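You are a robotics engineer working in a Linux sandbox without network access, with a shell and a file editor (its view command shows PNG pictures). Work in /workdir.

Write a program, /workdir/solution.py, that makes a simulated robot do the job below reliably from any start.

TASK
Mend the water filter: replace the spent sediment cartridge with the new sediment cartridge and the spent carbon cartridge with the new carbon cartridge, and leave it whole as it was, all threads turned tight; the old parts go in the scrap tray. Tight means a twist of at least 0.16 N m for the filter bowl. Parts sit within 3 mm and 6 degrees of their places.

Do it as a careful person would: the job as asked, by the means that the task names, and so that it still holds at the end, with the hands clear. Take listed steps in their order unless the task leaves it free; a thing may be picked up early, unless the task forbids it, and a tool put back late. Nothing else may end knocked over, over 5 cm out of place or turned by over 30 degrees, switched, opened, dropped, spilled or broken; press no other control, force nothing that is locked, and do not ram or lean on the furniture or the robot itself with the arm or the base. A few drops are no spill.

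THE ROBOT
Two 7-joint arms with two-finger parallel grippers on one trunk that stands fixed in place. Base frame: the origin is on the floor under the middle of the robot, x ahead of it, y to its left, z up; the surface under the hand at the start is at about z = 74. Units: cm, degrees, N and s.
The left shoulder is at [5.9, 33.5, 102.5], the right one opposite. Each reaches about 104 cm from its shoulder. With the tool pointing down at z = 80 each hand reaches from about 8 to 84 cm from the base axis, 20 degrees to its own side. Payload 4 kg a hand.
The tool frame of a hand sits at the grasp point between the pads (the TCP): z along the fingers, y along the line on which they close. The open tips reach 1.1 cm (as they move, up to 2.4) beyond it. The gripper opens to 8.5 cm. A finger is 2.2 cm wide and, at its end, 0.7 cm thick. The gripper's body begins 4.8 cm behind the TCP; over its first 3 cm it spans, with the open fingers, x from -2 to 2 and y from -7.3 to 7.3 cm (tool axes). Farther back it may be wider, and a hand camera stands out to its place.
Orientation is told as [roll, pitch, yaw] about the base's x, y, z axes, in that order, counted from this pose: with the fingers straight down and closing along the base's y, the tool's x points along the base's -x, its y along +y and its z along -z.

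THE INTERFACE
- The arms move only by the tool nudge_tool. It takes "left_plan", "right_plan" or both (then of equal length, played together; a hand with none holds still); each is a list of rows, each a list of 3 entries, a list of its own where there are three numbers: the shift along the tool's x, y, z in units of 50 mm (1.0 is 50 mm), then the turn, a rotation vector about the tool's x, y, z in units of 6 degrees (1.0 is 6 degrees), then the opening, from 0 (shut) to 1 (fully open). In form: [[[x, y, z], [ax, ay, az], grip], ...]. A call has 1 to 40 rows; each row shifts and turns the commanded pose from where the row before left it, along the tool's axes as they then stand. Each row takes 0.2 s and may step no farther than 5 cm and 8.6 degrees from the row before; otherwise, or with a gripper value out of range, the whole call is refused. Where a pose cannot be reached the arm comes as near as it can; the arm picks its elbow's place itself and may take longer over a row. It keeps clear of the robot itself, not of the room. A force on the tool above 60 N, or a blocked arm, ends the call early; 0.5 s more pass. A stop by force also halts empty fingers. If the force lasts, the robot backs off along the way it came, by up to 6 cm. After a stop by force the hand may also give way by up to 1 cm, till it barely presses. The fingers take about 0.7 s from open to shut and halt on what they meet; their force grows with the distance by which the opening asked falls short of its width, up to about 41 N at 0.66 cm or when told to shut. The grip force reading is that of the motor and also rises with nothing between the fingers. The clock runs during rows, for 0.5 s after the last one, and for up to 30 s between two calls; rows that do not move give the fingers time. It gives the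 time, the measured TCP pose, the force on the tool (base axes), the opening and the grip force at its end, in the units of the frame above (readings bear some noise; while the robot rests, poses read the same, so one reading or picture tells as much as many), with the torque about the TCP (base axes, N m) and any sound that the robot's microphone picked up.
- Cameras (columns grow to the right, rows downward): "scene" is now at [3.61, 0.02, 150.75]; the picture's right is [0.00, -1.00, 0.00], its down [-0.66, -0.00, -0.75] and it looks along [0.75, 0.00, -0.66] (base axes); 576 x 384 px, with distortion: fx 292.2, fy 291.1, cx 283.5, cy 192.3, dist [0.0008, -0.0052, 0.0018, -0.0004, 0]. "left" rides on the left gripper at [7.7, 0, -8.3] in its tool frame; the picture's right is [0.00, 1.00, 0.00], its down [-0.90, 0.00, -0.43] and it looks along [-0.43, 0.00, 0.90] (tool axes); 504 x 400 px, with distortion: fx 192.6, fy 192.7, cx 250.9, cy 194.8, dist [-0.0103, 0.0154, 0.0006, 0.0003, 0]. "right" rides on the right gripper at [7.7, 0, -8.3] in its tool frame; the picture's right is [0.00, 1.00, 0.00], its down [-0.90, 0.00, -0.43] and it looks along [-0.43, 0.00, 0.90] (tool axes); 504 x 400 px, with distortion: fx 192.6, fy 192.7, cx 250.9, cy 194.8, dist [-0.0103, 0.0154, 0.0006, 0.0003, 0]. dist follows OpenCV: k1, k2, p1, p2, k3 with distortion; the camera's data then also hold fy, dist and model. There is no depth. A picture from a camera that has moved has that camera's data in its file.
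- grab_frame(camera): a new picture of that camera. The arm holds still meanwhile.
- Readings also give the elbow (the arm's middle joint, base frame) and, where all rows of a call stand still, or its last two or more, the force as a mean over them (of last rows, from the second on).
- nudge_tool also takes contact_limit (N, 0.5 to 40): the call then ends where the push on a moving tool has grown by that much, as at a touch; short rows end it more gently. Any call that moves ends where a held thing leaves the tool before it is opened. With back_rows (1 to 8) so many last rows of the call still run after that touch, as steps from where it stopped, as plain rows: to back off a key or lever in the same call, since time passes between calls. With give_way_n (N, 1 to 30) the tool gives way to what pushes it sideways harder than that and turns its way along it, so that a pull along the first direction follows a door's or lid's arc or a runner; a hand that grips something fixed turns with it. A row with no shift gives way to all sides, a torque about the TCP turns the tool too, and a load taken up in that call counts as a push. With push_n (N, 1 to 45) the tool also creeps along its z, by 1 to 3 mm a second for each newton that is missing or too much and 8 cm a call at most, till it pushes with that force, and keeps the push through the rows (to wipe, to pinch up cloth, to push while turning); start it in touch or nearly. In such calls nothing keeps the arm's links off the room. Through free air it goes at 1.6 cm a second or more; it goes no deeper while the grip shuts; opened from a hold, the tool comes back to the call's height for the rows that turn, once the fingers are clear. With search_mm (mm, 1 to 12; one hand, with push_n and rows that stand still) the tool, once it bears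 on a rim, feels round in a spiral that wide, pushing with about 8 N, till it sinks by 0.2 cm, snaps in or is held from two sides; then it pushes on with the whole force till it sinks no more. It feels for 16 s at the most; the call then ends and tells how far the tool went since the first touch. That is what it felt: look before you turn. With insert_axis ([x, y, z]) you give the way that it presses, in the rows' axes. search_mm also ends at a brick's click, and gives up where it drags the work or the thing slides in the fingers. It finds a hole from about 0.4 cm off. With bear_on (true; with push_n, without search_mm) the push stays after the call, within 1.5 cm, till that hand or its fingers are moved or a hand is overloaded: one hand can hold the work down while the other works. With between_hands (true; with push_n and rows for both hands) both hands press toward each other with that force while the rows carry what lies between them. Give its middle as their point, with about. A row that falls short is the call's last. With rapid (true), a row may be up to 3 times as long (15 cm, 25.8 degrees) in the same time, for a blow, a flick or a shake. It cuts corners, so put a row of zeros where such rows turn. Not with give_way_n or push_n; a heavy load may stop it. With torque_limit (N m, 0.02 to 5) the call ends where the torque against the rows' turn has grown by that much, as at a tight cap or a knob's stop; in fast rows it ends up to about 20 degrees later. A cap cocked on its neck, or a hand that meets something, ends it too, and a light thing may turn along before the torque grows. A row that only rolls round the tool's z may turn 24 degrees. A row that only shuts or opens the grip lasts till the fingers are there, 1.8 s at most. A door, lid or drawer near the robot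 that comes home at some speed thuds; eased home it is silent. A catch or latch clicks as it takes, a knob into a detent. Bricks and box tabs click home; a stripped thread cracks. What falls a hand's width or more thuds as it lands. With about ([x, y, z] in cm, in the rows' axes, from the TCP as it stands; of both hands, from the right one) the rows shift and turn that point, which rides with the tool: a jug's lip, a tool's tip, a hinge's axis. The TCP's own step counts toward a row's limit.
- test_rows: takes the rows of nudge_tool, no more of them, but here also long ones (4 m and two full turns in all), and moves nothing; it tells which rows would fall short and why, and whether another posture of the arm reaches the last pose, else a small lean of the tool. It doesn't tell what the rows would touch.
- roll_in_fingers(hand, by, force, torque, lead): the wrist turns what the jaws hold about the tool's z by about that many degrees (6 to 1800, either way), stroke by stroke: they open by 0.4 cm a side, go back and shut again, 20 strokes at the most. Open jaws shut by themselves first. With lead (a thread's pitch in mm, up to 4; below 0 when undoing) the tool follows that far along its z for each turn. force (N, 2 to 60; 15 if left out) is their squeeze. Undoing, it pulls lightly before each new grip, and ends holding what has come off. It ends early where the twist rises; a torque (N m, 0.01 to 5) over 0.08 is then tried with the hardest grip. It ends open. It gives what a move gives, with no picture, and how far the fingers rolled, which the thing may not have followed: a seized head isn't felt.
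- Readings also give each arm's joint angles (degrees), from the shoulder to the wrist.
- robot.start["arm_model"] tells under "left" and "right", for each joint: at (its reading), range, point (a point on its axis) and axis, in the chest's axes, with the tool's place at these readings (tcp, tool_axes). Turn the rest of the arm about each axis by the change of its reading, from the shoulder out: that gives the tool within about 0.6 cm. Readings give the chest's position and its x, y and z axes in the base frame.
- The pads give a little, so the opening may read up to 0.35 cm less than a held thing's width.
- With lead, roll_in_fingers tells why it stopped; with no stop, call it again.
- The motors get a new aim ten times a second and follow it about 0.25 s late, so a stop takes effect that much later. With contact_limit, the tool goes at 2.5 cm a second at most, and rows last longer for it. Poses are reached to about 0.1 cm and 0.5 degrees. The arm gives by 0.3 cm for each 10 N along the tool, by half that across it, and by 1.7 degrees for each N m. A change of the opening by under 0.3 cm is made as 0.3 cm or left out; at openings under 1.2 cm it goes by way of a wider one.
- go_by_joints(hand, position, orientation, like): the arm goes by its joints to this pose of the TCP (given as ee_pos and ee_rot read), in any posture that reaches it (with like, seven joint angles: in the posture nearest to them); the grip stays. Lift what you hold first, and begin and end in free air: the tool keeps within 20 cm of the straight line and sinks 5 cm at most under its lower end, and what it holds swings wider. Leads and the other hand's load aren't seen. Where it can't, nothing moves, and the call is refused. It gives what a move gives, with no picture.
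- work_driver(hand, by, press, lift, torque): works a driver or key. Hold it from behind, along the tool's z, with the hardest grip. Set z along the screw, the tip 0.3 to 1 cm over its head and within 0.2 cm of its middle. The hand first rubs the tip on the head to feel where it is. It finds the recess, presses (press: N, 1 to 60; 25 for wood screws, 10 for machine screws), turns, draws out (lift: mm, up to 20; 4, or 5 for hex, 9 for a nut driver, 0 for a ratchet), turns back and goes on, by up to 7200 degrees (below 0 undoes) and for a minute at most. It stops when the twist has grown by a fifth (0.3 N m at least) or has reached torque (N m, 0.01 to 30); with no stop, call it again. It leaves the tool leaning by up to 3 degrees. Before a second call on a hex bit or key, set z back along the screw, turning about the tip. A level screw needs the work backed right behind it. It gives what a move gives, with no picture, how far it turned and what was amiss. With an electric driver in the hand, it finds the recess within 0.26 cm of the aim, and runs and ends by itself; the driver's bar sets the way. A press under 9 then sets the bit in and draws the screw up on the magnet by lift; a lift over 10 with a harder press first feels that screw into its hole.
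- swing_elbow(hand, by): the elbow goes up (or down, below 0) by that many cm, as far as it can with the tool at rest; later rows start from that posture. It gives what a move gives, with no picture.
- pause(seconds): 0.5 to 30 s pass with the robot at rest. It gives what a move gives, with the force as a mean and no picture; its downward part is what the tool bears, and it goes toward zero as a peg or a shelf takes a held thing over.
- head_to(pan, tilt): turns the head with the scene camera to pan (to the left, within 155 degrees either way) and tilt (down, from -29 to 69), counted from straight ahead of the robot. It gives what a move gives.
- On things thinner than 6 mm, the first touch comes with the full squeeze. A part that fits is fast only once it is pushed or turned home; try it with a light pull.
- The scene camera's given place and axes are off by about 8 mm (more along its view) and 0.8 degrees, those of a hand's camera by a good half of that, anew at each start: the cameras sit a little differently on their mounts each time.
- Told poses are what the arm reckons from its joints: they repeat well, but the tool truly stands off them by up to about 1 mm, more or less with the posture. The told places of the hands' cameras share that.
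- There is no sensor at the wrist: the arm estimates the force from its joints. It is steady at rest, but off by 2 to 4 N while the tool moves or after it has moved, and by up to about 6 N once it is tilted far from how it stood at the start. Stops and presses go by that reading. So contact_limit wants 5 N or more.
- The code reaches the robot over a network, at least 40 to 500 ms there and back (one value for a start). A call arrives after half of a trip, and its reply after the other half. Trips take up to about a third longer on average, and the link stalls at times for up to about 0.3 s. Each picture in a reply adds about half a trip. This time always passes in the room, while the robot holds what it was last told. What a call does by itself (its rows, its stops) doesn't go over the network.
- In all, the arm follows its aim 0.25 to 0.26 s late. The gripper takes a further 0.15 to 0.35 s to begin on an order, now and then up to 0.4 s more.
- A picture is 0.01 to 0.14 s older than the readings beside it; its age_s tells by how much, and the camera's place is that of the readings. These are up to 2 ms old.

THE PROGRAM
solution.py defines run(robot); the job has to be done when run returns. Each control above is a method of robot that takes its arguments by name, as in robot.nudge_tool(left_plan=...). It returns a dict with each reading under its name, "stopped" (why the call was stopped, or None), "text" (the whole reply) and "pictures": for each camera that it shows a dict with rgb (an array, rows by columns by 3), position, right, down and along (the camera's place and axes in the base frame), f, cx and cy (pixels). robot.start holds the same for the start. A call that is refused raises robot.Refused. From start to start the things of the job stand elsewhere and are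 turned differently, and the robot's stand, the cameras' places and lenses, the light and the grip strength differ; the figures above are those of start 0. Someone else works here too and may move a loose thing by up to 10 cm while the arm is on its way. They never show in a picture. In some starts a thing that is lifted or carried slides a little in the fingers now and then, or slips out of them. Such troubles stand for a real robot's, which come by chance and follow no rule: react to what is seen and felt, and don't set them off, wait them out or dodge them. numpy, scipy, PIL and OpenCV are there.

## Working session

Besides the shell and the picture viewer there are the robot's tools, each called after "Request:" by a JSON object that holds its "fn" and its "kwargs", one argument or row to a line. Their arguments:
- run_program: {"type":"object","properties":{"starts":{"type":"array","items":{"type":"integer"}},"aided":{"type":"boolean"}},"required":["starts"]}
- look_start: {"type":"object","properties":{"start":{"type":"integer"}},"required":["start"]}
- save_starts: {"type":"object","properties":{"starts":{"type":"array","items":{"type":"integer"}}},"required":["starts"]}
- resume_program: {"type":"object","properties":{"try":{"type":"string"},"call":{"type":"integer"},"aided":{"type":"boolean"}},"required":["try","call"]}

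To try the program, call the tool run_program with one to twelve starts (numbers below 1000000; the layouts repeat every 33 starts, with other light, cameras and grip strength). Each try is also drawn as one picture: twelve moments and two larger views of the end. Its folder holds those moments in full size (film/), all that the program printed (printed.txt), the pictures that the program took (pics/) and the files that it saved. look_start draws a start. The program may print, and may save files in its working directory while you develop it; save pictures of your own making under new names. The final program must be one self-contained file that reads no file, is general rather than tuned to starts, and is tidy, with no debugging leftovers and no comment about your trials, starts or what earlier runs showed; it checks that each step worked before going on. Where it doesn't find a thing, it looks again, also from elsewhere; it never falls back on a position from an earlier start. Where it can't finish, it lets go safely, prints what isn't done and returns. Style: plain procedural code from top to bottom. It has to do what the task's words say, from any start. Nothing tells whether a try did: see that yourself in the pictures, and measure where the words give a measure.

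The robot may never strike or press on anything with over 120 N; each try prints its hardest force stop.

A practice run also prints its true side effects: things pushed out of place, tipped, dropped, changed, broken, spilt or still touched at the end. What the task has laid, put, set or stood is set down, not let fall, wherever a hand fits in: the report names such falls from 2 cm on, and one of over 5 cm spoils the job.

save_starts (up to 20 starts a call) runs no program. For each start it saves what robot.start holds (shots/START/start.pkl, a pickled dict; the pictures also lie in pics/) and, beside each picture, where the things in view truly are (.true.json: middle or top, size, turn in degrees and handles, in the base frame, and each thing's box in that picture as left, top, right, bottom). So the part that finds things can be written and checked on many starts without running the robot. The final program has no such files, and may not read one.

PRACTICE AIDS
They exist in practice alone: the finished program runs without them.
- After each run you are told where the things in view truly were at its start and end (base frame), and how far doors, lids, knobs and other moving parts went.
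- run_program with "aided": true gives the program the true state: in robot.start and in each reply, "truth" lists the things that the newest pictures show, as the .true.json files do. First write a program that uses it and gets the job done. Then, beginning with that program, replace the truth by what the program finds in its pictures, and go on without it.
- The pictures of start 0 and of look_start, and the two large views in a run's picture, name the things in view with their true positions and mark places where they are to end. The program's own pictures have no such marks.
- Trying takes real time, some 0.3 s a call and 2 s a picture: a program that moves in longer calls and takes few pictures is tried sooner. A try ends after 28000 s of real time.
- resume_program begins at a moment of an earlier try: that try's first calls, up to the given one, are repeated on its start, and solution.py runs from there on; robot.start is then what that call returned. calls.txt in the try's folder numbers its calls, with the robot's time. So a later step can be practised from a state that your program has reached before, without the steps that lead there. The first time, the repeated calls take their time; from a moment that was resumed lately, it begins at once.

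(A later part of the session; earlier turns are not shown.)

View /workdir/m1.png

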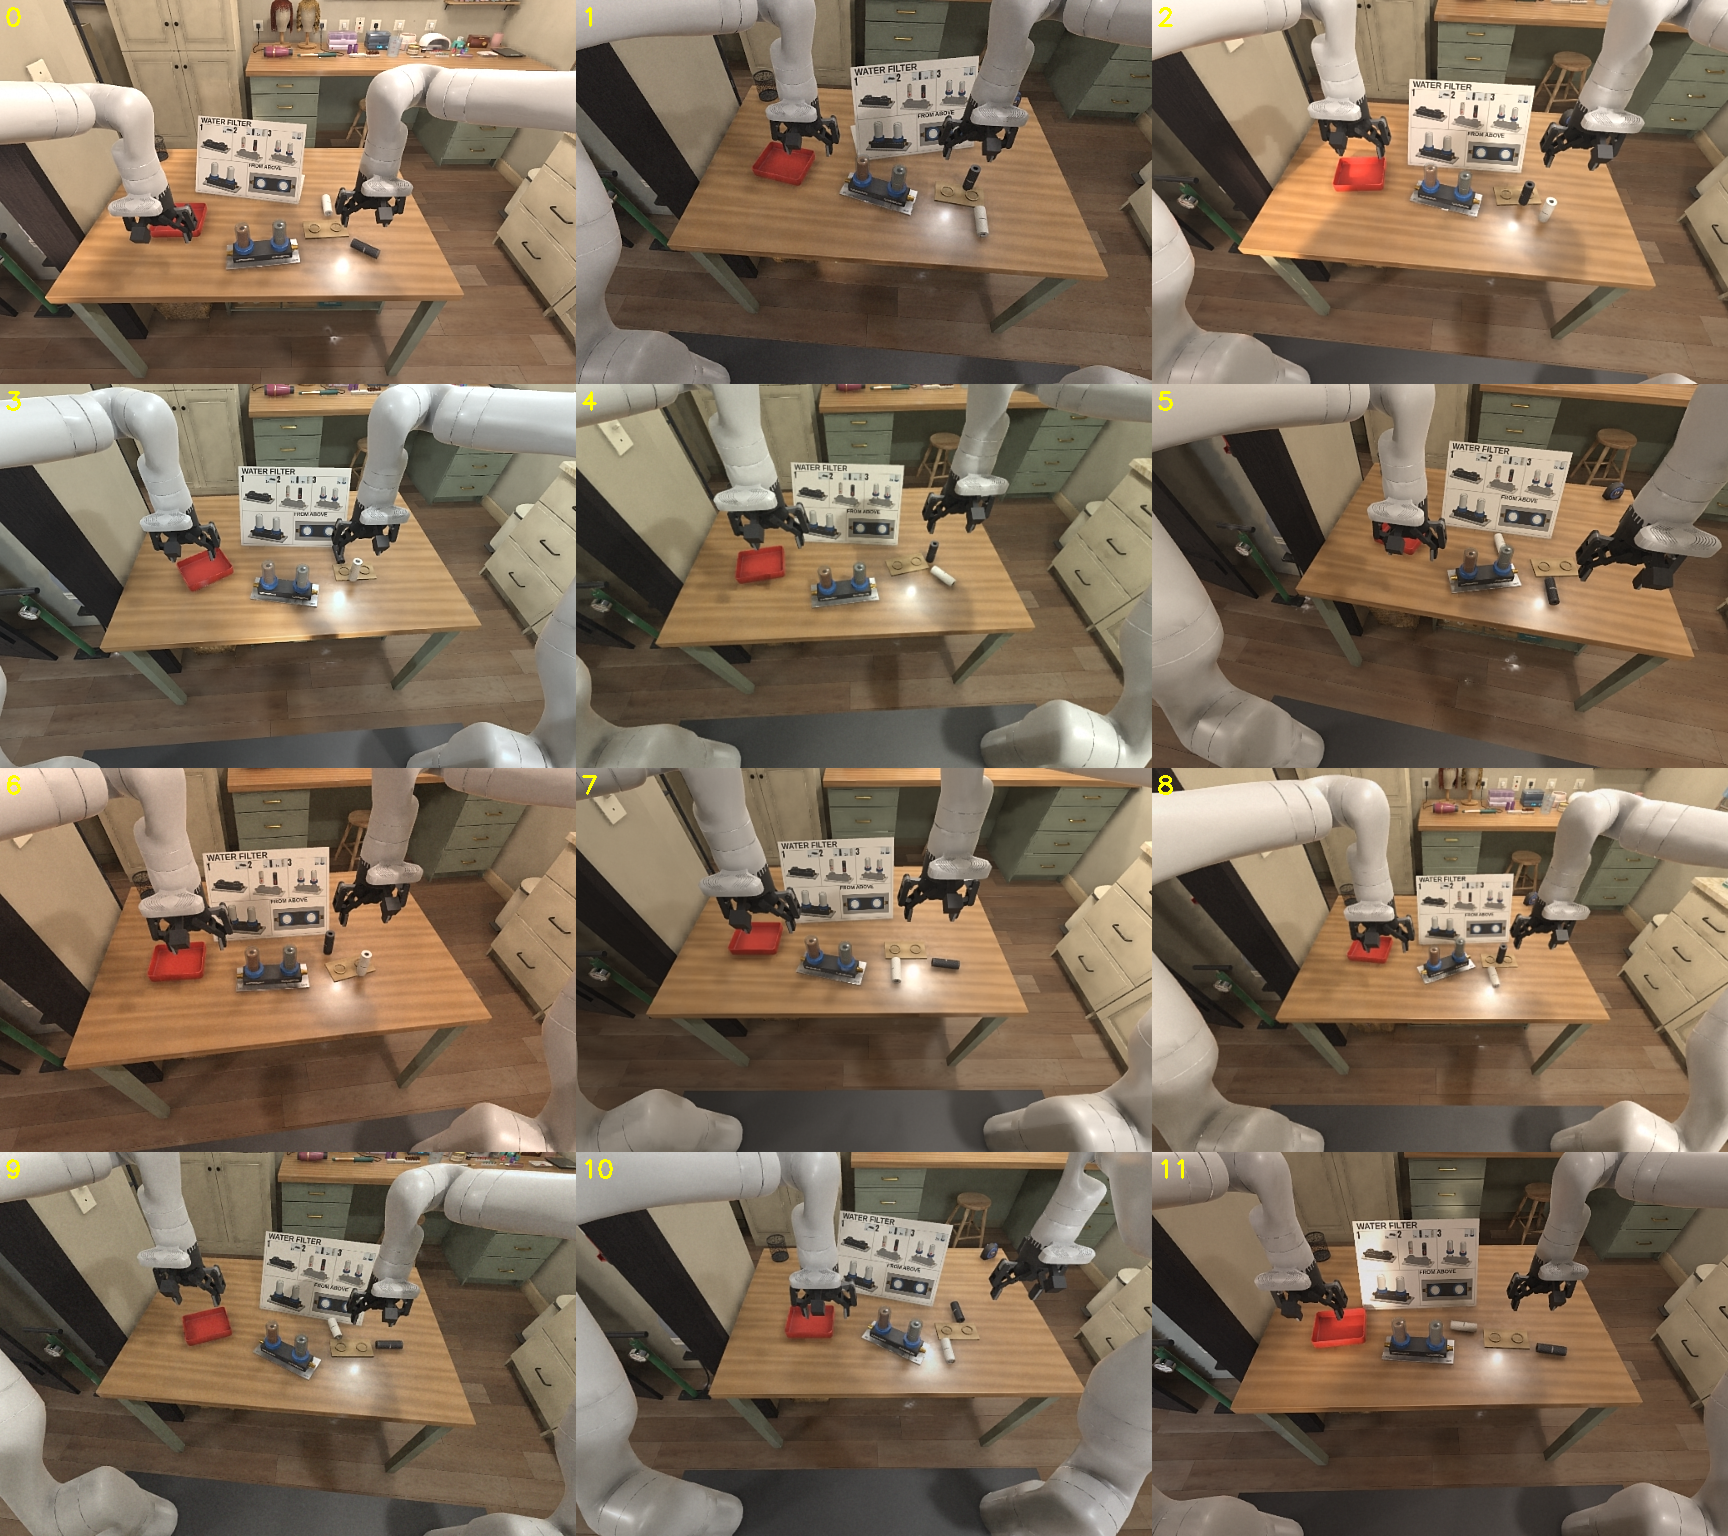

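View /workdir/z.png

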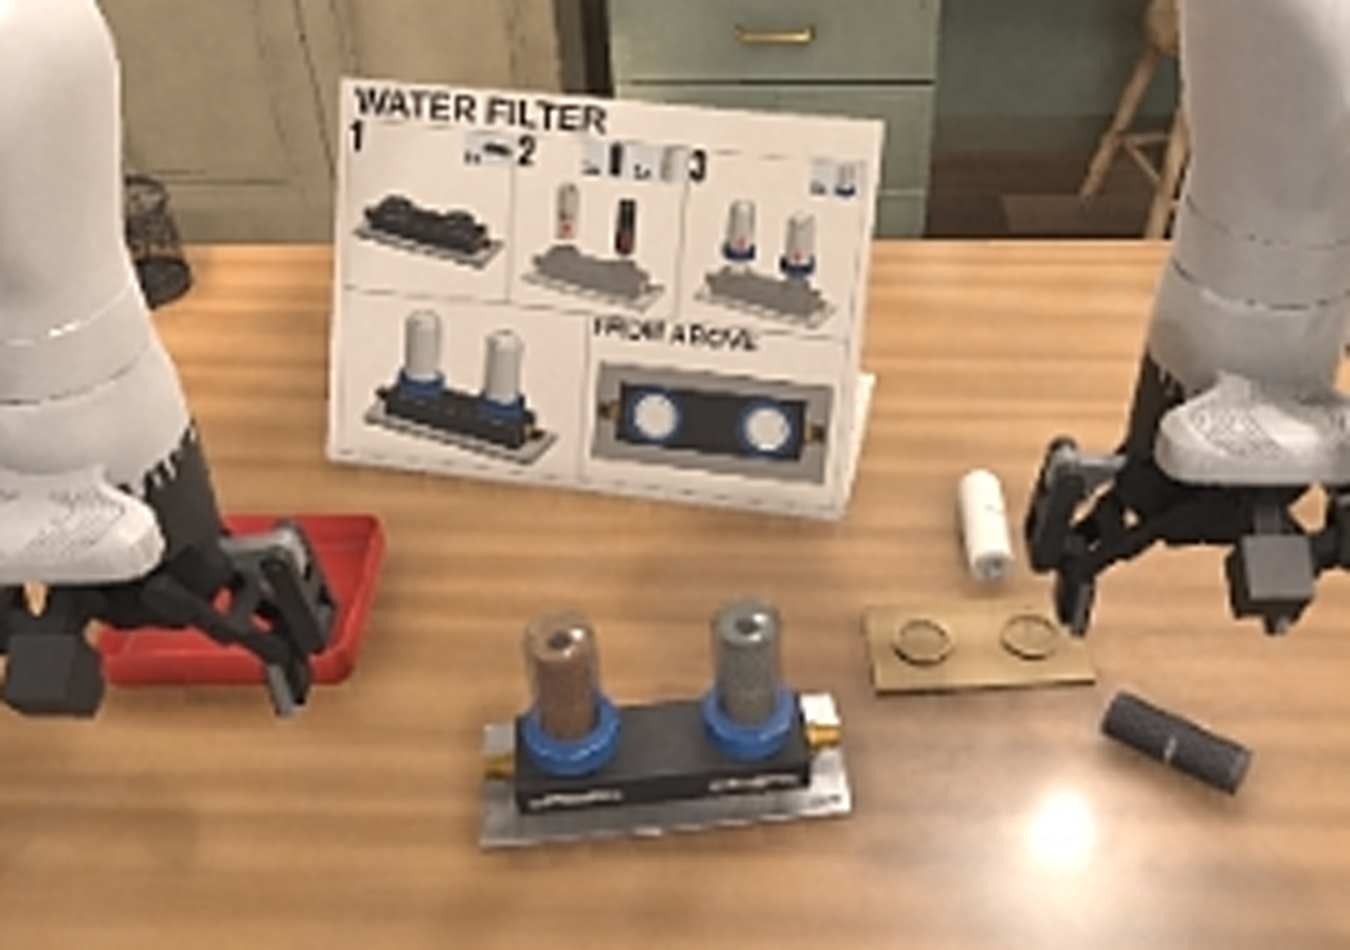

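```bash
cd /workdir; ls; python3 - <<'E'
import pickle,cv2,numpy as np,json
ims=[]
for s in range(12,33):
    d=pickle.load(open(f'/workdir/shots/{s}/start.pkl','rb'))
    p=d['pictures']['scene']
    im=p['rgb'][...,::-1].copy()
    v=np.array([64,-3,76])-p['position']
    u=int(p['cx']+p['f']*(v@p['right'])/(v@p['along'])); w=int(p['cy']+p['f']*(v@p['down'])/(v@p['along']))
    im=cv2.getRectSubPix(im,(330,150),(u,w-10))
    im=cv2.resize(im,None,fx=1.7,fy=1.7,interpolation=cv2.INTER_CUBIC)
    cv2.putText(im,str(s),(5,25),0,0.8,(0,255,255),2)
    ims.append(im)
cv2.imwrite('/workdir/m1.png',np.vstack([np.hstack(ims[i*3:i*3+3]) for i in range(7)]))
for s in range(33):
    d=pickle.load(open(f'/workdir/shots/{s}/start.pkl','rb'))
    print(s,d['left_ee_pos'],d['right_ee_pos'],d['head pan, tilt'],d['pictures']['scene']['f'],d['pictures']['left']['f'],d['pictures']['right']['f'],d['pictures']['left']['rgb'].shape, d['chest position'])
t=json.load(open('shots/28/pics/000_scene.true.json'))
print([x for x in t['things'] if 'new' in x['name']])
E
```

```text
m1.png
pics
shots
show_truth.py
start0
z.png
0 [47.65, 26.16, 99.64] [50.83, -19.25, 101.28] [0.1, 41.2] 292.2 192.6 192.6 (400, 504, 3) [0.02, 0.01, 102.48]
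1 [51.74, 16.48, 100.42] [50.74, -19.43, 102.57] [4.4, 51.7] 299.5 192.6 192.6 (400, 504, 3) [-0.0, -0.01, 102.48]
2 [49.5, 22.36, 105.6] [48.74, -23.95, 107.14] [5.5, 50.2] 284.6 192.6 192.6 (400, 504, 3) [-0.0, -0.0, 102.48]
3 [51.04, 18.67, 102.97] [49.64, -22.12, 103.57] [-3.5, 50.0] 266.2 192.6 192.6 (400, 504, 3) [-0.0, -0.02, 102.48]
4 [43.08, 16.17, 109.98] [49.05, -23.37, 107.13] [-2.7, 51.9] 253.7 192.6 192.6 (400, 504, 3) [-0.01, 0.01, 102.48]
5 [43.35, 15.33, 104.98] [40.12, -22.5, 109.29] [11.1, 51.8] 285.6 192.6 192.6 (400, 504, 3) [0.0, 0.0, 102.49]
6 [44.71, 10.66, 107.45] [48.44, -24.63, 107.53] [-6.1, 49.5] 290.4 192.6 192.6 (400, 504, 3) [-0.02, 0.0, 102.48]
7 [41.58, 19.69, 108.51] [43.63, -14.57, 109.76] [0.3, 52.5] 253.2 192.6 192.6 (400, 504, 3) [-0.01, 0.01, 102.48]
8 [44.1, 13.01, 108.45] [47.79, -25.97, 106.03] [-0.1, 47.6] 234.8 192.6 192.6 (400, 504, 3) [-0.01, 0.01, 102.49]
9 [47.35, 26.76, 108.64] [51.83, -16.49, 100.92] [5.9, 51.2] 260.0 192.6 192.6 (400, 504, 3) [0.0, -0.0, 102.47]
10 [45.27, 8.37, 102.9] [48.53, -36.87, 105.77] [0.0, 53.4] 255.4 192.6 192.6 (400, 504, 3) [0.0, 0.01, 102.46]
11 [47.9, 25.57, 101.99] [52.05, -25.47, 100.16] [-2.2, 52.1] 280.8 192.6 192.6 (400, 504, 3) [0.0, 0.02, 102.49]
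12 [50.4, 20.13, 100.63] [49.86, -21.67, 104.96] [-2.9, 58.2] 297.6 192.6 192.6 (400, 504, 3) [-0.02, -0.01, 102.48]
13 [44.82, 10.17, 105.83] [48.19, -25.21, 103.68] [0.2, 54.2] 241.0 192.6 192.6 (400, 504, 3) [0.02, -0.0, 102.49]
14 [50.52, 19.91, 100.73] [47.91, -25.66, 101.84] [-8.7, 50.4] 259.4 192.6 192.6 (400, 504, 3) [-0.01, -0.0, 102.48]
15 [49.63, 22.09, 100.81] [43.85, -13.84, 109.44] [10.3, 63.7] 250.2 192.6 192.6 (400, 504, 3) [0.01, -0.0, 102.48]
16 [42.01, 18.68, 109.98] [44.79, -10.53, 103.59] [9.7, 49.1] 235.1 192.6 192.6 (400, 504, 3) [-0.01, 0.02, 102.47]
17 [51.76, 16.61, 104.28] [50.75, -19.4, 103.42] [7.3, 46.2] 260.2 192.6 192.6 (400, 504, 3) [-0.0, -0.01, 102.48]
18 [53.95, 6.31, 107.27] [44.45, -31.32, 105.14] [-7.9, 48.5] 303.8 192.6 192.6 (400, 504, 3) [0.01, 0.01, 102.48]
19 [48.01, 25.45, 106.78] [51.31, -17.94, 103.71] [6.3, 53.6] 261.1 192.6 192.6 (400, 504, 3) [-0.0, 0.0, 102.48]
20 [50.04, 21.25, 104.16] [43.07, -15.94, 107.07] [10.5, 51.3] 255.0 192.6 192.6 (400, 504, 3) [-0.02, 0.01, 102.48]
21 [43.75, 14.2, 108.54] [41.19, -20.53, 109.79] [-4.8, 50.8] 245.7 192.6 192.6 (400, 504, 3) [-0.0, -0.0, 102.46]
22 [44.15, 12.92, 108.18] [49.68, -22.22, 106.24] [6.2, 50.9] 279.8 192.6 192.6 (400, 504, 3) [-0.01, 0.03, 102.47]
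23 [47.74, 25.94, 107.36] [43.37, -15.25, 107.04] [0.8, 48.1] 292.2 192.6 192.6 (400, 504, 3) [-0.01, -0.0, 102.48]
24 [45.67, 5.24, 100.93] [42.33, -34.16, 110.49] [-1.1, 56.3] 259.7 192.6 192.6 (400, 504, 3) [-0.0, 0.01, 102.5]
25 [45.01, 9.52, 105.31] [45.71, -29.42, 101.94] [-5.0, 47.6] 255.2 192.6 192.6 (400, 504, 3) [-0.01, -0.0, 102.48]
26 [45.36, 7.9, 108.34] [55.67, -40.36, 102.9] [-0.6, 51.2] 288.7 192.6 192.6 (400, 504, 3) [0.0, 0.01, 102.49]
27 [53.93, 6.84, 107.38] [48.45, -37.68, 105.98] [-5.4, 51.7] 229.9 192.6 192.6 (400, 504, 3) [-0.0, -0.0, 102.47]
28 [43.3, 15.57, 110.26] [43.95, -31.92, 109.34] [-3.0, 51.6] 284.7 192.6 192.6 (400, 504, 3) [-0.01, -0.02, 102.48]
29 [43.92, 13.66, 105.73] [49.39, -22.83, 102.61] [-1.5, 54.4] 236.6 192.6 192.6 (400, 504, 3) [0.01, -0.01, 102.49]
30 [47.15, 27.1, 104.4] [50.07, -21.31, 104.52] [-11.5, 46.2] 253.8 192.6 192.6 (400, 504, 3) [0.0, 0.0, 102.47]
31 [41.76, 19.2, 108.42] [50.7, -19.71, 101.27] [14.0, 56.6] 284.9 192.6 192.6 (400, 504, 3) [-0.01, -0.01, 102.49]
32 [53.13, 23.14, 100.57] [29.16, -58.95, 108.07] [-5.5, 52.7] 241.8 192.6 192.6 (400, 504, 3) [0.01, 0.01, 102.49]
[{'name': 'new sediment cartridge', 'centre': [55.5, -20.4, 77.4], 'size': [3.1, 2.9, 9.0], 'yaw': 172.0, 'tilt': 62, 'foot_top_z': [73.5, 81.4], 'box': [324, 193, 353, 206]}, {'name': 'new carbon cartridge', 'centre': [67.4, -36.5, 75.5], 'size': [3.1, 2.9, 9.0], 'yaw': 99.0, 'tilt': 90, 'foot_top_z': [73.4, 77.6], 'box': [368, 162, 388, 187]}]
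```

View /workdir/m1.png

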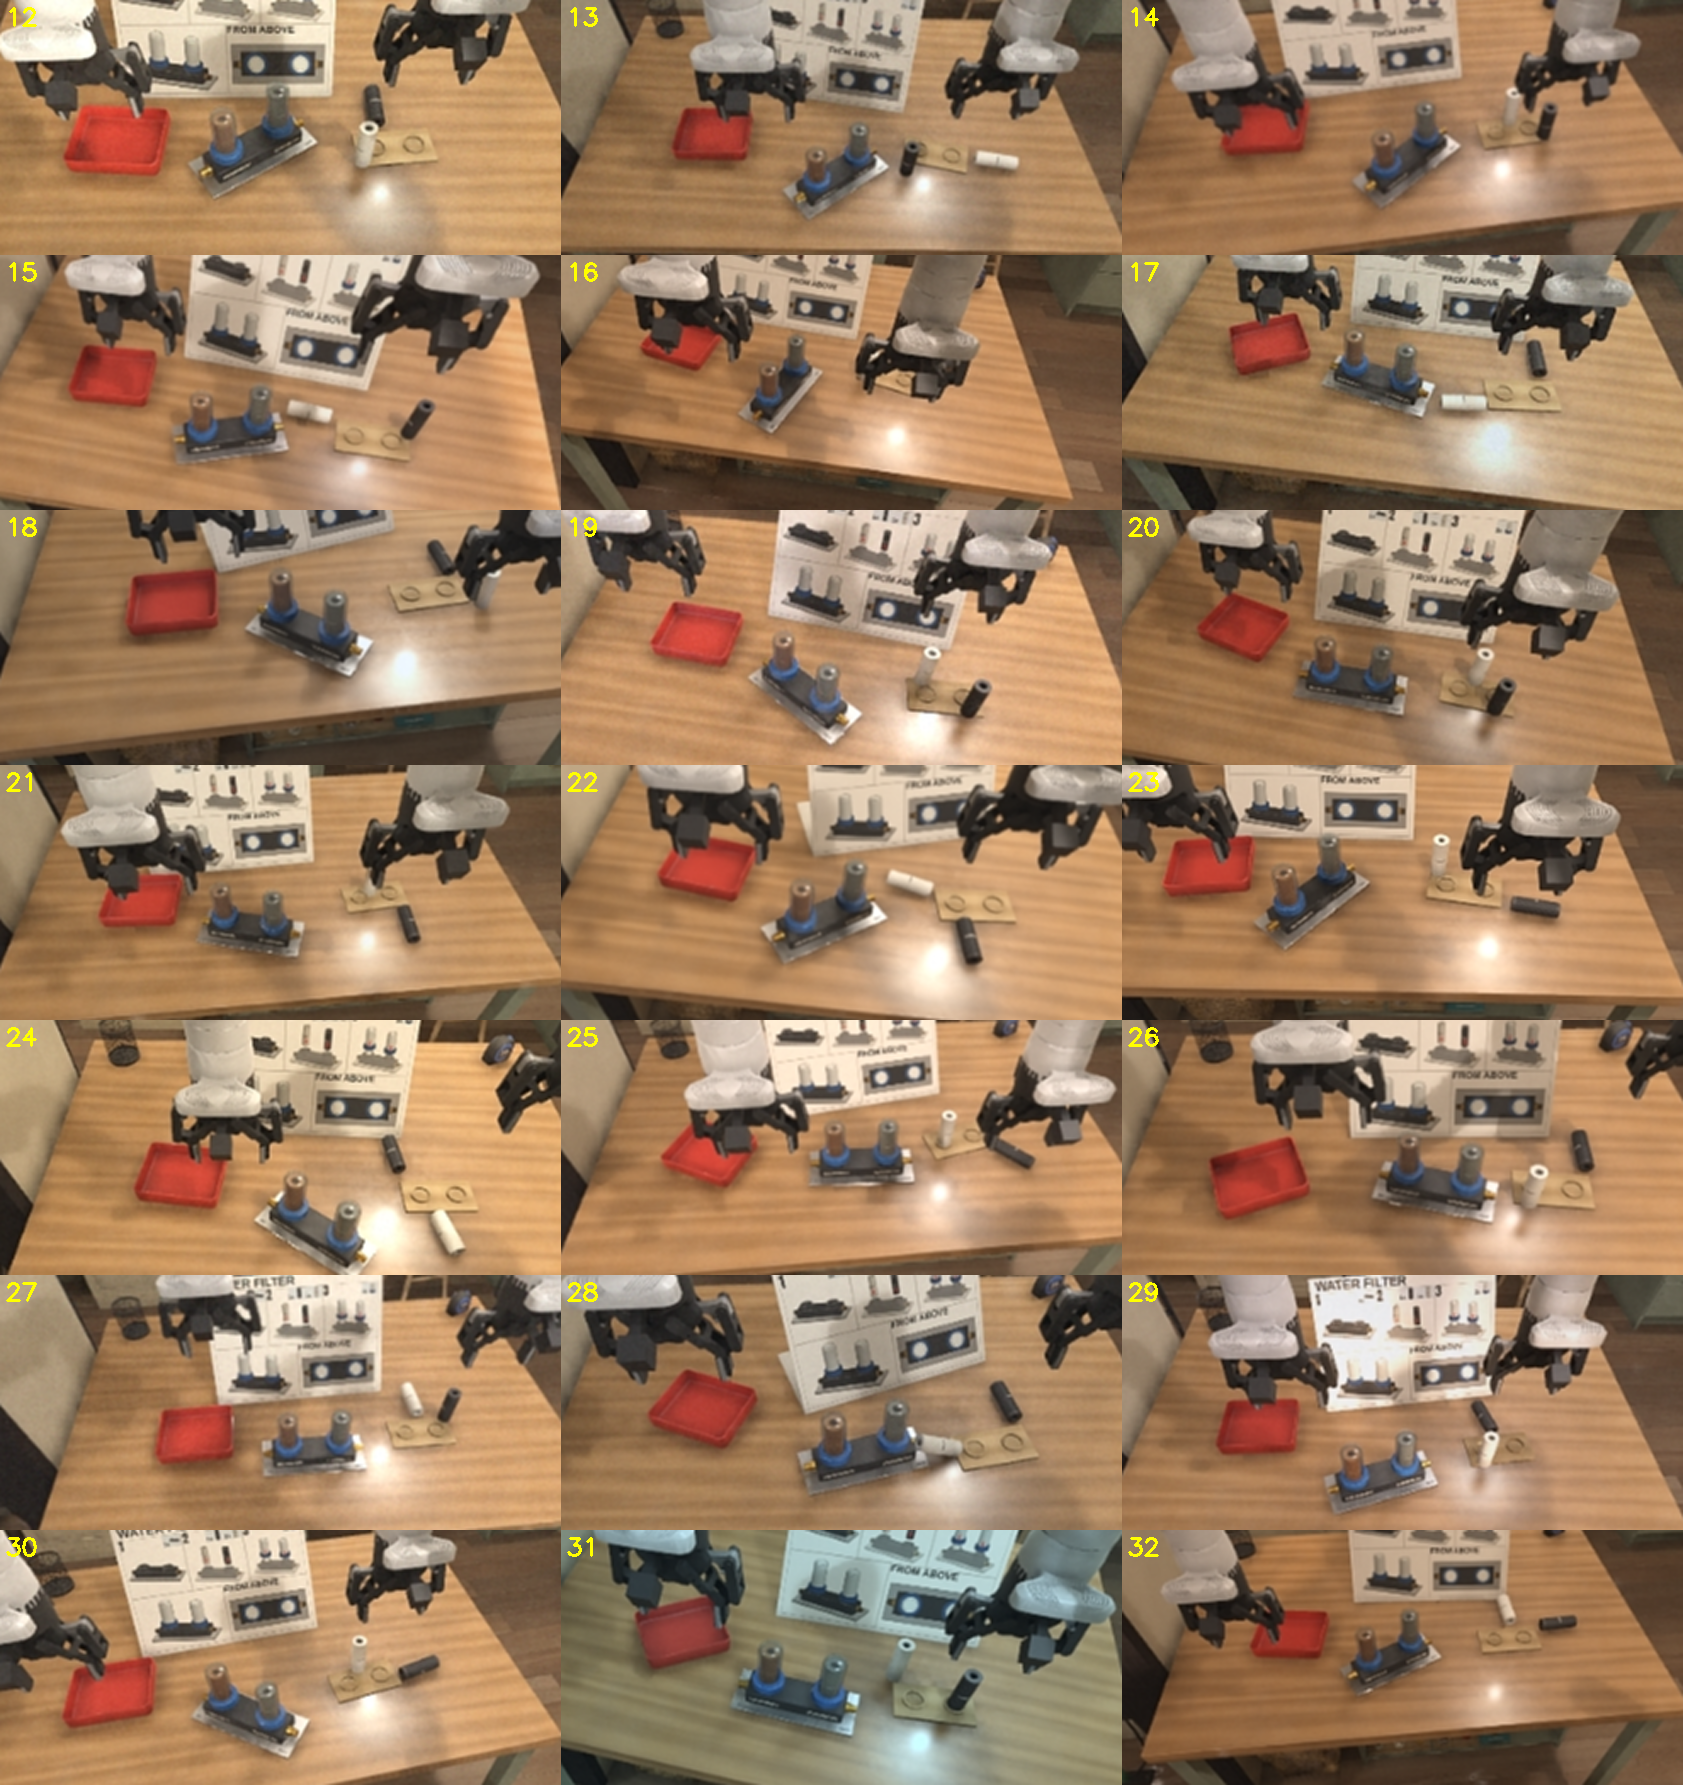

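```bash
mkdir -p /workdir/dev && cd /workdir/dev && cat > exlib.py <<'E'
import numpy as np, cv2, pickle, time
from scipy.spatial.transform import Rotation as Rot
DOWN = np.diag([-1.0, 1.0, -1.0])
S = {}
def init(robot):
    S['r'] = robot; S['last'] = robot.start; S['n'] = 0
    S['grip'] = {h: min(1.0, robot.start[h + '_grip_width'] / 8.5) for h in ('left', 'right')}
def call(name, **kw):
    r = getattr(S['r'], name)(**kw)
    if 'left_ee_pos' in r: S['last'] = r
    return r
def pose(h):
    r = S['last']
    return np.array(r[h + '_ee_pos'], float), Rot.from_euler('xyz', r[h + '_ee_rot'], degrees=True).as_matrix() @ DOWN
def ori(yaw=0, pitch=0, roll=0):
    return Rot.from_euler('xyz', [roll, pitch, yaw], degrees=True).as_matrix() @ DOWN
def rows(p0, R0, p1, R1, g, step=4.0, turn=8.0):
    rv = Rot.from_matrix(R0.T @ R1).as_rotvec()
    n = int(max(1, np.ceil(np.linalg.norm(p1 - p0) / step), np.ceil(np.degrees(np.linalg.norm(rv)) / turn)))
    out = []
    for i in range(n):
        Ri = R0 @ Rot.from_rotvec(rv * i / n).as_matrix()
        out.append([(Ri.T @ (p1 - p0) / n / 5).tolist(), (np.degrees(rv) / n / 6).tolist(), float(g)])
    return out
def brief(h, r, tag=''):
    print(tag, h, 't', r['time_s'], 'pos', r[h + '_ee_pos'], 'rot', r[h + '_ee_rot'], 'F', r[h + '_force'], 'T', r[h + '_ft_torque'], 'w', r[h + '_grip_width'], 'ff', r[h + '_finger_force'], 'J', r[h + '_joint angles'], 'stop', r['stopped'])
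def extra(r):
    return ' | '.join(l for l in r['text'].split('\n') if not l.startswith(('left_', 'right_', 'chest', 'head', 'time_s')))
def move(h, p, R=None, g=None, step=4.0, turn=8.0, tag='move', **kw):
    p0, R0 = pose(h)
    if R is None: R = R0
    if g is not None: S['grip'][h] = g
    rs = rows(p0, R0, np.array(p, float), R, S['grip'][h], step, turn)
    while rs:
        r = call('nudge_tool', **{h + '_plan': rs[:40]}, **kw); rs = rs[40:]
        if r['stopped']: break
    brief(h, r, tag); x = extra(r)
    if x: print('    ', x)
    return r
def grip(h, g):
    S['grip'][h] = g
    r = call('nudge_tool', **{h + '_plan': [[[0, 0, 0], [0, 0, 0], g]]}); brief(h, r, 'grip'); x = extra(r)
    if x: print('    ', x)
    return r
def snap(cam, name):
    r = call('grab_frame', camera=cam)
    p = r['pictures'][cam]
    cv2.imwrite(name + '.png', p['rgb'][..., ::-1])
    pickle.dump({'pic': p, 'truth': r.get('truth'), 'text': r['text']}, open(name + '.pkl', 'wb'))
    return r
def thing(r, name):
    return [t for t in r['truth'] if t['name'] == name]
E
cat > e1.py <<'E'
def run(robot):
    init(robot)
    print(robot.start['truth'])
    s = thing(robot.start, 'spent sediment cartridge')[0]['centre']
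    r = move('right', [64, -26.6, 90], ori(0))
    print(r['text']); print(r.keys(), r['pictures'].keys())
    snap('right', 'a0')
    move('right', [63.7, -26.6, 80], ori(-35)); snap('right', 'a1')
    move('right', [63.7, -26.6, 90], ori(0))
    move('right', [79, -17, 90], ori(0))
    move('right', [79, -17, 80], ori(0,-20)); r=snap('right', 'a2'); print(r['text'], r.keys())
    move('right', [60, -30, 100], ori(0))
    move('left', [s[0]-8, s[1], 100], ori(0))
    move('left', [s[0]-8, s[1], 84], ori(0,-25)); snap('left', 'a3')
    move('left', [s[0]-8, s[1], 95], ori(0))
    move('left', [s[0], s[1], 95], ori(0)); snap('left', 'a4')
    move('left', [s[0], s[1], 86], ori(0)); snap('left', 'a5')
    grip('left', 0.4)
    r = call('roll_in_fingers', hand='left', by=-720, force=30, lead=-2.0); brief('left', r, 'roll'); print(extra(r))
    snap('left', 'a6')
    r = snap('scene', 'a7'); print(r['truth'])
E
cat exlib.py e1.py > ../solution.py
```

```text
(no output)
```

Request:
{"fn": "run_program", "kwargs": {
  "starts": [0],
  "aided": true
}}

```text
start 0: the program ran to its end; ended at 100 s after 21 calls; force stops 0; side effects: none; picture: runs/003_start0/film.png
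truly, at the start (base frame, cm): filter manifold middle [62.4, 6.4, 77.1], turned -84.0 degrees; new sediment cartridge middle [84.5, -16.8, 75.5], turned -90.0 degrees; new carbon cartridge middle [63.7, -26.6, 75.5], turned -35.0 degrees; filter bowl middle [61.8, 11.8, 83.5], turned -84.0 degrees; filter bowl middle [63.0, 0.9, 83.5], turned -84.0 degrees; spent sediment cartridge middle [61.8, 11.8, 82.9], turned -84.0 degrees; spent carbon cartridge middle [63.0, 0.9, 82.9], turned -84.0 degrees; scrap top [76.9, 36.6, 74.4], turned -90.0 degrees; cartridge board middle [73.3, -14.9, 74.7], turned -86.0 degrees; scrap tray middle [76.9, 36.6, 75.7], turned -90.0 degrees
truly, at the end (base frame, cm): filter manifold middle [62.4, 6.4, 77.1], turned -84.0 degrees; new sediment cartridge middle [84.5, -16.8, 75.5], turned -90.0 degrees; new carbon cartridge middle [63.7, -26.6, 75.5], turned -35.0 degrees; filter bowl middle [61.8, 11.8, 84.1], turned -84.0 degrees; filter bowl middle [63.0, 0.9, 83.5], turned -84.0 degrees; spent sediment cartridge middle [61.8, 11.8, 82.9], turned -84.0 degrees; spent carbon cartridge middle [63.0, 0.9, 82.9], turned -84.0 degrees; scrap top [76.9, 36.6, 74.4], turned -90.0 degrees; scrap tray middle [76.9, 36.6, 75.7], turned -90.0 degrees; cartridge board middle [73.3, -14.9, 74.7], turned -86.0 degrees; water filter leaflet middle [99.6, 12.7, 87.3], turned -101.0 degrees
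top None
     left joints allow a turn about the tool's z of: [60.0, -360.0]
move left t 22.2 pos [61.8, 11.76, 95.11] rot [-0.2, 0.3, 0.0] F [0.1, 0.9, -0.5] T [-0.12, 0.17, 0.05] w 8.53 ff 0.1 J [7.1, 47.5, -32.0, 57.8, 23.1, 80.4, 145.9] stop None
     left joints allow a turn about the tool's z of: [40.0, -360.0]
move left t 24.3 pos [61.81, 11.82, 85.93] rot [0.0, -0.1, 0.0] F [0.5, 0.2, 0.6] T [0.06, 0.02, 0.09] w 8.53 ff 0.0 J [6.6, 52.0, -30.5, 66.8, 25.7, 67.4, 143.1] stop None
     left joints allow a turn about the tool's z of: [40.0, -360.0]
grip left t 27.0 pos [61.77, 11.94, 85.92] rot [0.1, -0.1, 0.0] F [-0.8, 2.6, 0.3] T [0.26, -0.21, 0.12] w 4.28 ff 33.0 J [6.6, 52.0, -30.4, 66.9, 25.7, 67.4, 143.0] stop None
     left joints allow a turn about the tool's z of: [40.0, -360.0]
roll left t 98.2 pos [61.87, 11.93, 86.63] rot [-0.6, 0.0, 179.0] F [0.5, -0.3, -0.3] T [0.12, 0.17, 0.07] w 6.36 ff 0.1 J [23.1, 47.9, 4.7, 66.8, -3.1, 65.7, -17.7] stop None
fingers rolled: -720.0 | strokes: 6
[{'name': 'filter manifold', 'centre': [62.4, 6.4, 77.1], 'size': [23.0, 9.6, 6.2], 'yaw': -84.0, 'tilt': 0, 'foot_top_z': [74.0, 80.2]}, {'name': 'new sediment cartridge', 'centre': [84.5, -16.8, 75.5], 'size': [3.1, 2.9, 9.0], 'yaw': -90.0, 'tilt': 90, 'foot_top_z': [73.4, 77.6]}, {'name': 'new carbon cartridge', 'centre': [63.7, -26.6, 75.5], 'size': [3.1, 2.9, 9.0], 'yaw': -35.0, 'tilt': 90, 'foot_top_z': [73.5, 77.4]}, {'name': 'filter bowl', 'centre': [61.8, 11.8, 84.1], 'size': [5.7, 5.7, 9.8], 'yaw': -84.0, 'tilt': 0, 'foot_top_z': [79.2, 88.9]}, {'name': 'filter bowl', 'centre': [63.0, 0.9, 83.5], 'size': [5.7, 5.7, 9.8], 'yaw': -84.0, 'tilt': 0, 'foot_top_z': [78.6, 88.3]}, {'name': 'spent sediment cartridge', 'centre': [61.8, 11.8, 82.9], 'size': [3.1, 2.9, 9.0],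 'yaw': -84.0, 'tilt': 0, 'foot_top_z': [78.4, 87.4]}, {'name': 'spent carbon cartridge', 'centre': [63.0, 0.9, 82.9], 'size': [3.1, 2.9, 9.0], 'yaw': -84.0, 'tilt': 0, 'foot_top_z': [78.4, 87.4]}, {'name': 'scrap', 'top': [76.9, 36.6, 74.4], 'size': [16.4, 13.4], 'yaw': -90.0}, {'name': 'scrap tray', 'centre': [76.9, 36.6, 75.7], 'size': [17.0, 14.0, 3.5], 'yaw': -90.0, 'tilt': 0, 'foot_top_z': [74.0, 77.5]}, {'name': 'cartridge board', 'centre': [73.3, -14.9, 74.7], 'size': [15.0, 8.0, 1.4], 'yaw': -86.0, 'tilt': 0, 'foot_top_z': [74.0, 75.4]}, {'name': 'water filter leaflet', 'centre': [99.6, 12.7, 87.3], 'size': [42.0, 19.3, 26.5], 'yaw': -101.0, 'tilt': 0, 'foot_top_z': [74.0, 100.5]}]
```

```bash
cd /workdir; ls runs/003_start0 runs/003_start0/*/ | head -80; cat runs/003_start0/calls.txt | cut -c1-150; head -c 5500 runs/003_start0/printed.txt | tail -c 4000
```

```text
runs/003_start0:
a0.pkl
a0.png
a1.pkl
a1.png
a2.pkl
a2.png
a3.pkl
a3.png
a4.pkl
a4.png
a5.pkl
a5.png
a6.pkl
a6.png
a7.pkl
a7.png
calls.txt
film
film.png
pics
printed.txt
solution.py

runs/003_start0/film/:
00_0s.png
01_7s.png
02_7s.png
03_12s.png
04_18s.png
05_18s.png
06_24s.png
07_24s.png
08_98s.png
09_99s.png
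10_99s.png
11_100s.png

runs/003_start0/pics/:
000_left.json
000_left.png
000_right.json
000_right.png
000_scene.json
000_scene.png
002_right.json
002_right.png
004_right.json
004_right.png
009_right.json
009_right.png
015_left.json
015_left.png
018_left.json
018_left.png
021_left.json
021_left.png
025_left.json
025_left.png
026_scene.json
026_scene.png
1 1.7 s nudge_tool
2 2.1 s grab_frame
3 4.3 s nudge_tool
4 4.6 s grab_frame
5 6.7 s nudge_tool
6 9.2 s nudge_tool
7 11.4 s nudge_tool
8 11.8 s grab_frame
9 14.5 s nudge_tool
10 16.2 s nudge_tool
11 18.2 s nudge_tool
12 18.6 s grab_frame
13 20.7 s nudge_tool
14 22.2 s nudge_tool
15 22.6 s grab_frame
16 24.3 s nudge_tool
17 24.7 s grab_frame
18 27.0 s nudge_tool
19 98.2 s roll_in_fingers
20 98.5 s grab_frame
21 99.1 s grab_frame
.3] stop None
     right joints allow a turn about the tool's z of: [360.0, -30.0]
time_s: 1.7
left_ee_pos: [47.63, 26.16, 99.65]
left_ee_rot: [0.1, 0.0, 0.1]
left_force: [0.1, 0.8, -0.3]
left_ft_torque: [-0.03, 0.01, 0.04]
left_grip_width: 8.53
left_finger_force: 0.1
left_joint angles: [-11.9, 20.8, -29.2, 93.3, 10.8, 68.7, 160.2]
left_elbow: [20.19, 36.6, 141.91]
right_ee_pos: [64.05, -26.63, 89.97]
right_ee_rot: [0.1, 0.2, 0.0]
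right_force: [-0.1, -1.3, 1.6]
right_ft_torque: [0.17, -0.03, 0.0]
right_grip_width: 8.53
right_finger_force: 0.1
right_joint angles: [-13.5, 51.4, -43.6, 66.6, 33.9, 74.4, 152.3]
right_elbow: [37.5, -41.28, 129.1]
right joints allow a turn about the tool's z of: [360.0, -30.0]
chest position: [0.02, 0.01, 102.48]
chest axes: [[1.0, 0.0, 0.0], [0.0, 1.0, 0.0], [0.0, 0.0, 1.0]]
head pan, tilt: [0.1, 41.2]
dict_keys(['stopped', 'text', 'time_s', 'left_ee_pos', 'left_ee_rot', 'left_force', 'left_ft_torque', 'left_grip_width', 'left_finger_force', 'left_joint angles', 'left_elbow', 'right_ee_pos', 'right_ee_rot', 'right_force', 'right_ft_torque', 'right_grip_width', 'right_finger_force', 'right_joint angles', 'right_elbow', "right joints allow a turn about the tool's z of", 'chest position', 'chest axes', 'head pan, tilt', 'truth', 'pictures']) dict_keys([])
move right t 4.3 pos [63.67, -26.54, 80.06] rot [-0.1, -0.3, -35.0] F [-0.8, -1.7, 2.2] T [0.09, -0.12, 0.05] w 8.53 ff 0.1 J [-9.6, 55.1, -32.5, 74.3, 31.2, 59.2, 117.5] stop None
     right joints allow a turn about the tool's z of: [350.0, -70.0]
move right t 6.7 pos [63.69, -26.66, 90.01] rot [0.4, -0.1, 0.0] F [0.2, -0.8, -1.2] T [0.15, 0.09, -0.02] w 8.53 ff 0.1 J [-14.1, 50.7, -43.8, 68.1, 33.7, 73.3, 152.2] stop None
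     right joints allow a turn about the tool's z of: [360.0, -30.0]
move right t 9.2 pos [75.82, -18.99, 89.8] rot [-0.3, -0.1, -0.1] F [-0.4, -1.3, -0.3] T [0.2, -0.17, -0.01] w 8.53 ff 0.0 J [10.8, 75.2, -37.2, 2.9, 37.1, 102.4, 167.3] stop None
     right hand out of reach, approached as far as the arm can: row 5 (row 5: joint 4 at its end (1 is at the shoulder); short by 3.7 cm and 0.0 degrees) | right joints allow a turn about the tool's z of: [340.0, 0.0]
move right t 11.4 pos [79.02, -16.94, 80.11] rot [0.3, -19.9, -0.1] F [0.3, -2.8, 1.0] T [0.39, 0.15, 0.1] w 8.53 ff 0.1 J [-1.8, 67.3, -44.4, 55.7, 56.9, 55.3, 137.7] stop None
     right joints allow a turn about the tool's z of: [360.0, -40.0]
taken dict_keys(['stopped', 'text', 'taken', 'truth', 'pictures'])
move right t 14.5 pos [59.96, -30.08, 99.9] rot [0.2, -0.4, 0.1] F [1.5, -0.5, -0.5] T [0.01, 0.26, -0.02] w 8.53 ff 0.0 J [-23.8, 44.5, -58.0, 67.9, 36.7, 85.2, 151.9] stop None
     right joints allow a turn about the tool's z of: [360.0, -30.0]
move left t 16.2 pos [53.79, 11.73, 99.95] rot [0.3, 0.2, 0.2] F [-1.0, -0.3, -1.2] T [0.05, 0.06, 0.05] w 8.53 ff 0.0 J [8.2, 34.5, -28.8, 71.6, 16.3, 78.1, 143.7] stop None
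     left joints allow a turn about the tool's z of: [60.0, -360.0]
move left t 18.2 pos [53.92, 11.83, 84.11] rot [-0.1, -25.0, -0.1] F [-2.3, 1.4, 1.6] T [0.02, -0.21, 0.06] w 8.53 ff 0.0 J [21.4, 33.7, -13.6, 111.9, 58.8, 23.7, 96.3] stop None
     left joints allow a turn about the tool's z of: [90.0, -360.0]
move left t 20.7 pos [53.73, 11.84, 94.88] rot [0.0, -0.4, -0.1] F [1.1, 1.6, -0.6] T [-0.26, 0.26, 0.25] w 8.53 ff 0.0 J [4.9, 37.4, -33.8, 78.4, 21.2, 70.1, 139.8] stop None
     left joints allow a turn about the tool's z of: [60.0, -360.0]
move left t 22.2 pos [61.8, 11.76, 95.11] rot [-0.2, 0.3, 0.0] F [0.1, 0.9, -0.5] T [-0.12, 0.17, 0.05] w 8.53 ff 0.1 J [7.1, 47.5, -32.0, 57.8, 23.1, 80.4, 145.9] stop None
     left joints allow a turn about the tool's z of: [40.0, -360.0]
move left t 24.3 pos [61.81, 11.82, 85.93] rot [0.0, -0.1, 0.0] F [0.5, 0.2, 0.6] T [0.06, 0.02, 0.09] w 8.53 ff 0.0 J [6.6, 52.0, -30.5, 66.8, 25.7, 67.4, 143.1] stop None
     left joints allow a turn about the tool's z of: [40.0, -360.0]
grip left t 27.0 pos [6
```

```bash
cd /workdir; cat > dev/mont.py <<'E'
import sys,cv2,numpy as np
# usage: mont.py out cols scale files...
out,cols,sc=sys.argv[1],int(sys.argv[2]),float(sys.argv[3])
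ims=[]
for f in sys.argv[4:]:
    im=cv2.imread(f); im=cv2.resize(im,(int(504*sc),int(400*sc)),interpolation=cv2.INTER_CUBIC if sc>1 else cv2.INTER_AREA)
    cv2.putText(im,f.split('/')[-1][:-4],(4,16),0,0.55,(0,255,255),1); ims.append(im)
while len(ims)%cols: ims.append(np.zeros_like(ims[0]))
cv2.imwrite(out,np.vstack([np.hstack(ims[i:i+cols]) for i in range(0,len(ims),cols)]))
E
cd runs/003_start0; python3 ../../dev/mont.py /workdir/m1.png 3 1.15 a1.png a2.png a3.png a4.png a5.png a6.png
```

```text
(no output)
```

View /workdir/m1.png

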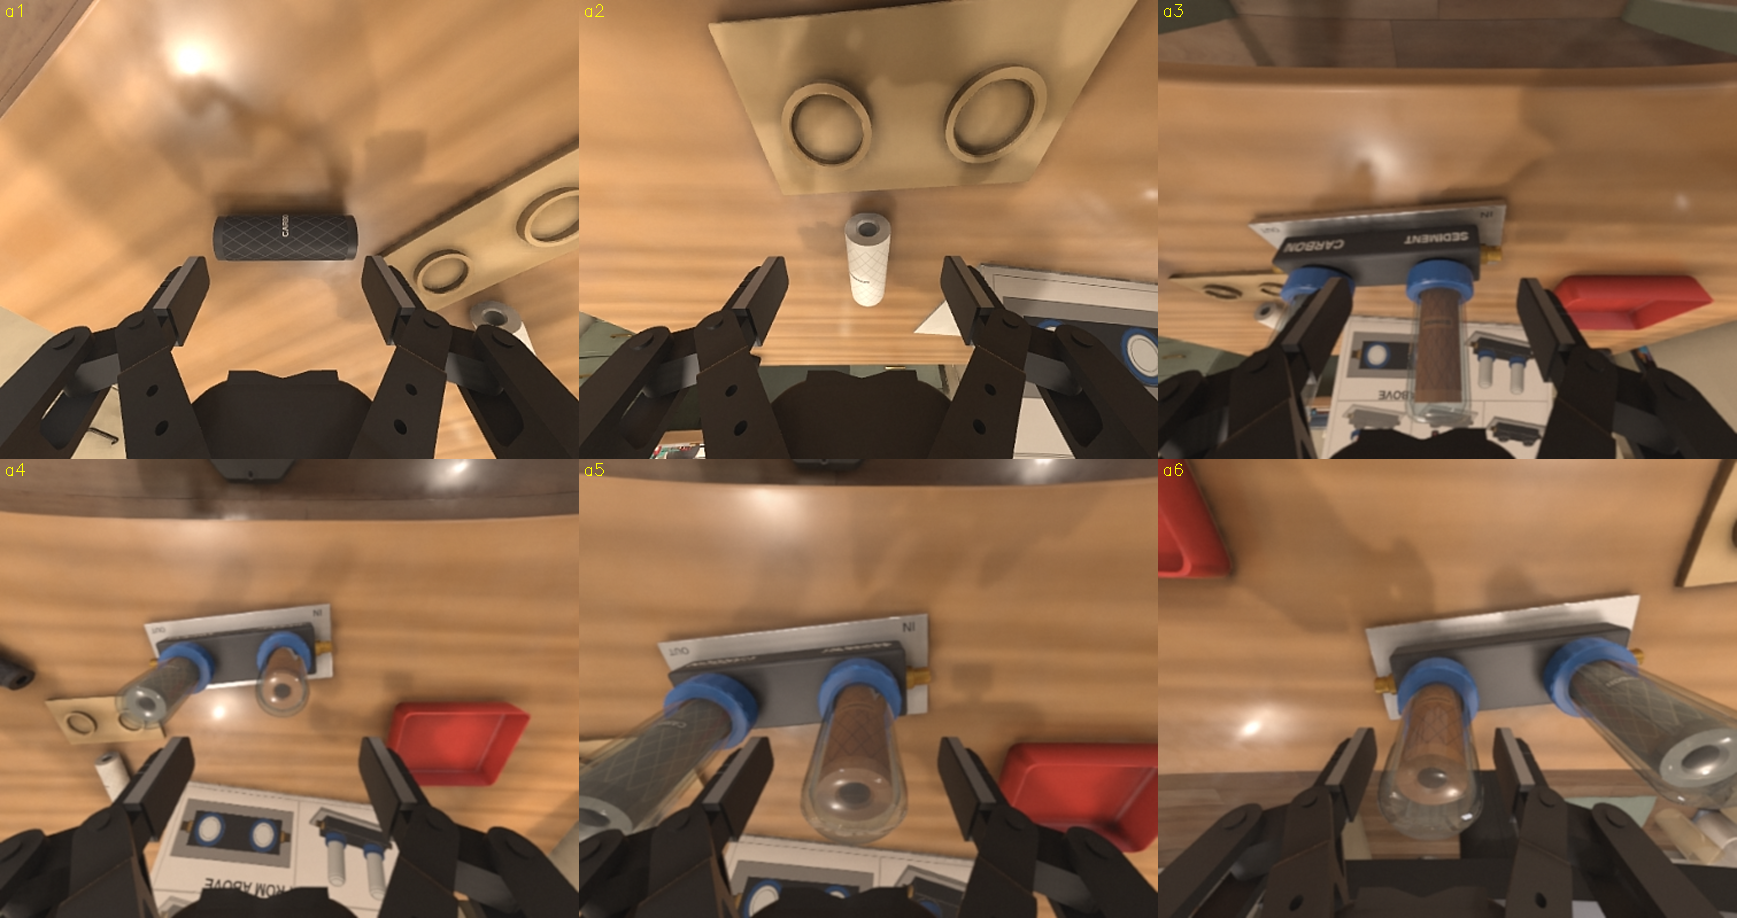

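```bash
cd /workdir/dev && cat > e2.py <<'E'
def tr(r, *names):
    for t in r['truth']:
        if any(n in t['name'] for n in names): print('   T', t['name'], t.get('centre'), t['yaw'], t.get('tilt'))
def run(robot):
    init(robot)
    s = [61.8, 11.8]
    r = call('roll_in_fingers', hand='left', by=-360, force=30, lead=-3.0); brief('left', r, 'roll'); print(extra(r))
    tr(snap('left', 'b0'), 'bowl', 'manifold')
    if r['left_grip_width'] > 5:
        r = call('roll_in_fingers', hand='left', by=-720, force=30, lead=-3.0); brief('left', r, 'roll'); print(extra(r))
        tr(snap('left', 'b1'), 'bowl', 'manifold')
    S['grip']['left'] = 0.3
    grip('left', 0.3)
    p, R = pose('left')
    move('left', p + [0, 0, 1.5], step=0.3, contact_limit=10)
    move('left', p + [0, 0, 11], step=1.5, contact_limit=10)
    tr(snap('left', 'b2'), 'bowl', 'manifold', 'spent')
    move('left', [50, 30, 98])
    move('right', [s[0], s[1] - 3, 96], ori(45)); tr(snap('right', 'b3'), 'spent')
    move('right', [s[0], s[1], 93], ori(0))
    move('right', [s[0], s[1], 85.5], ori(0)); snap('right', 'b4')
    grip('right', 0.2)
    for i in range(6):
        move('right', [s[0], s[1], 85.5 + 0.4 * (i + 1)], step=0.2)
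    move('right', [s[0], s[1], 92]); tr(snap('right', 'b5'), 'spent', 'manifold')
    move('right', [s[0]+4, s[1], 92]); tr(snap('right', 'b6'), 'spent', 'manifold')
    move('right', [s[0], s[1], 90])
    move('right', [s[0], s[1], 84], step=0.3, contact_limit=8); tr(snap('right', 'b7'), 'spent', 'manifold')
E
cat exlib.py e2.py > ../solution.py
```

```text
(no output)
```

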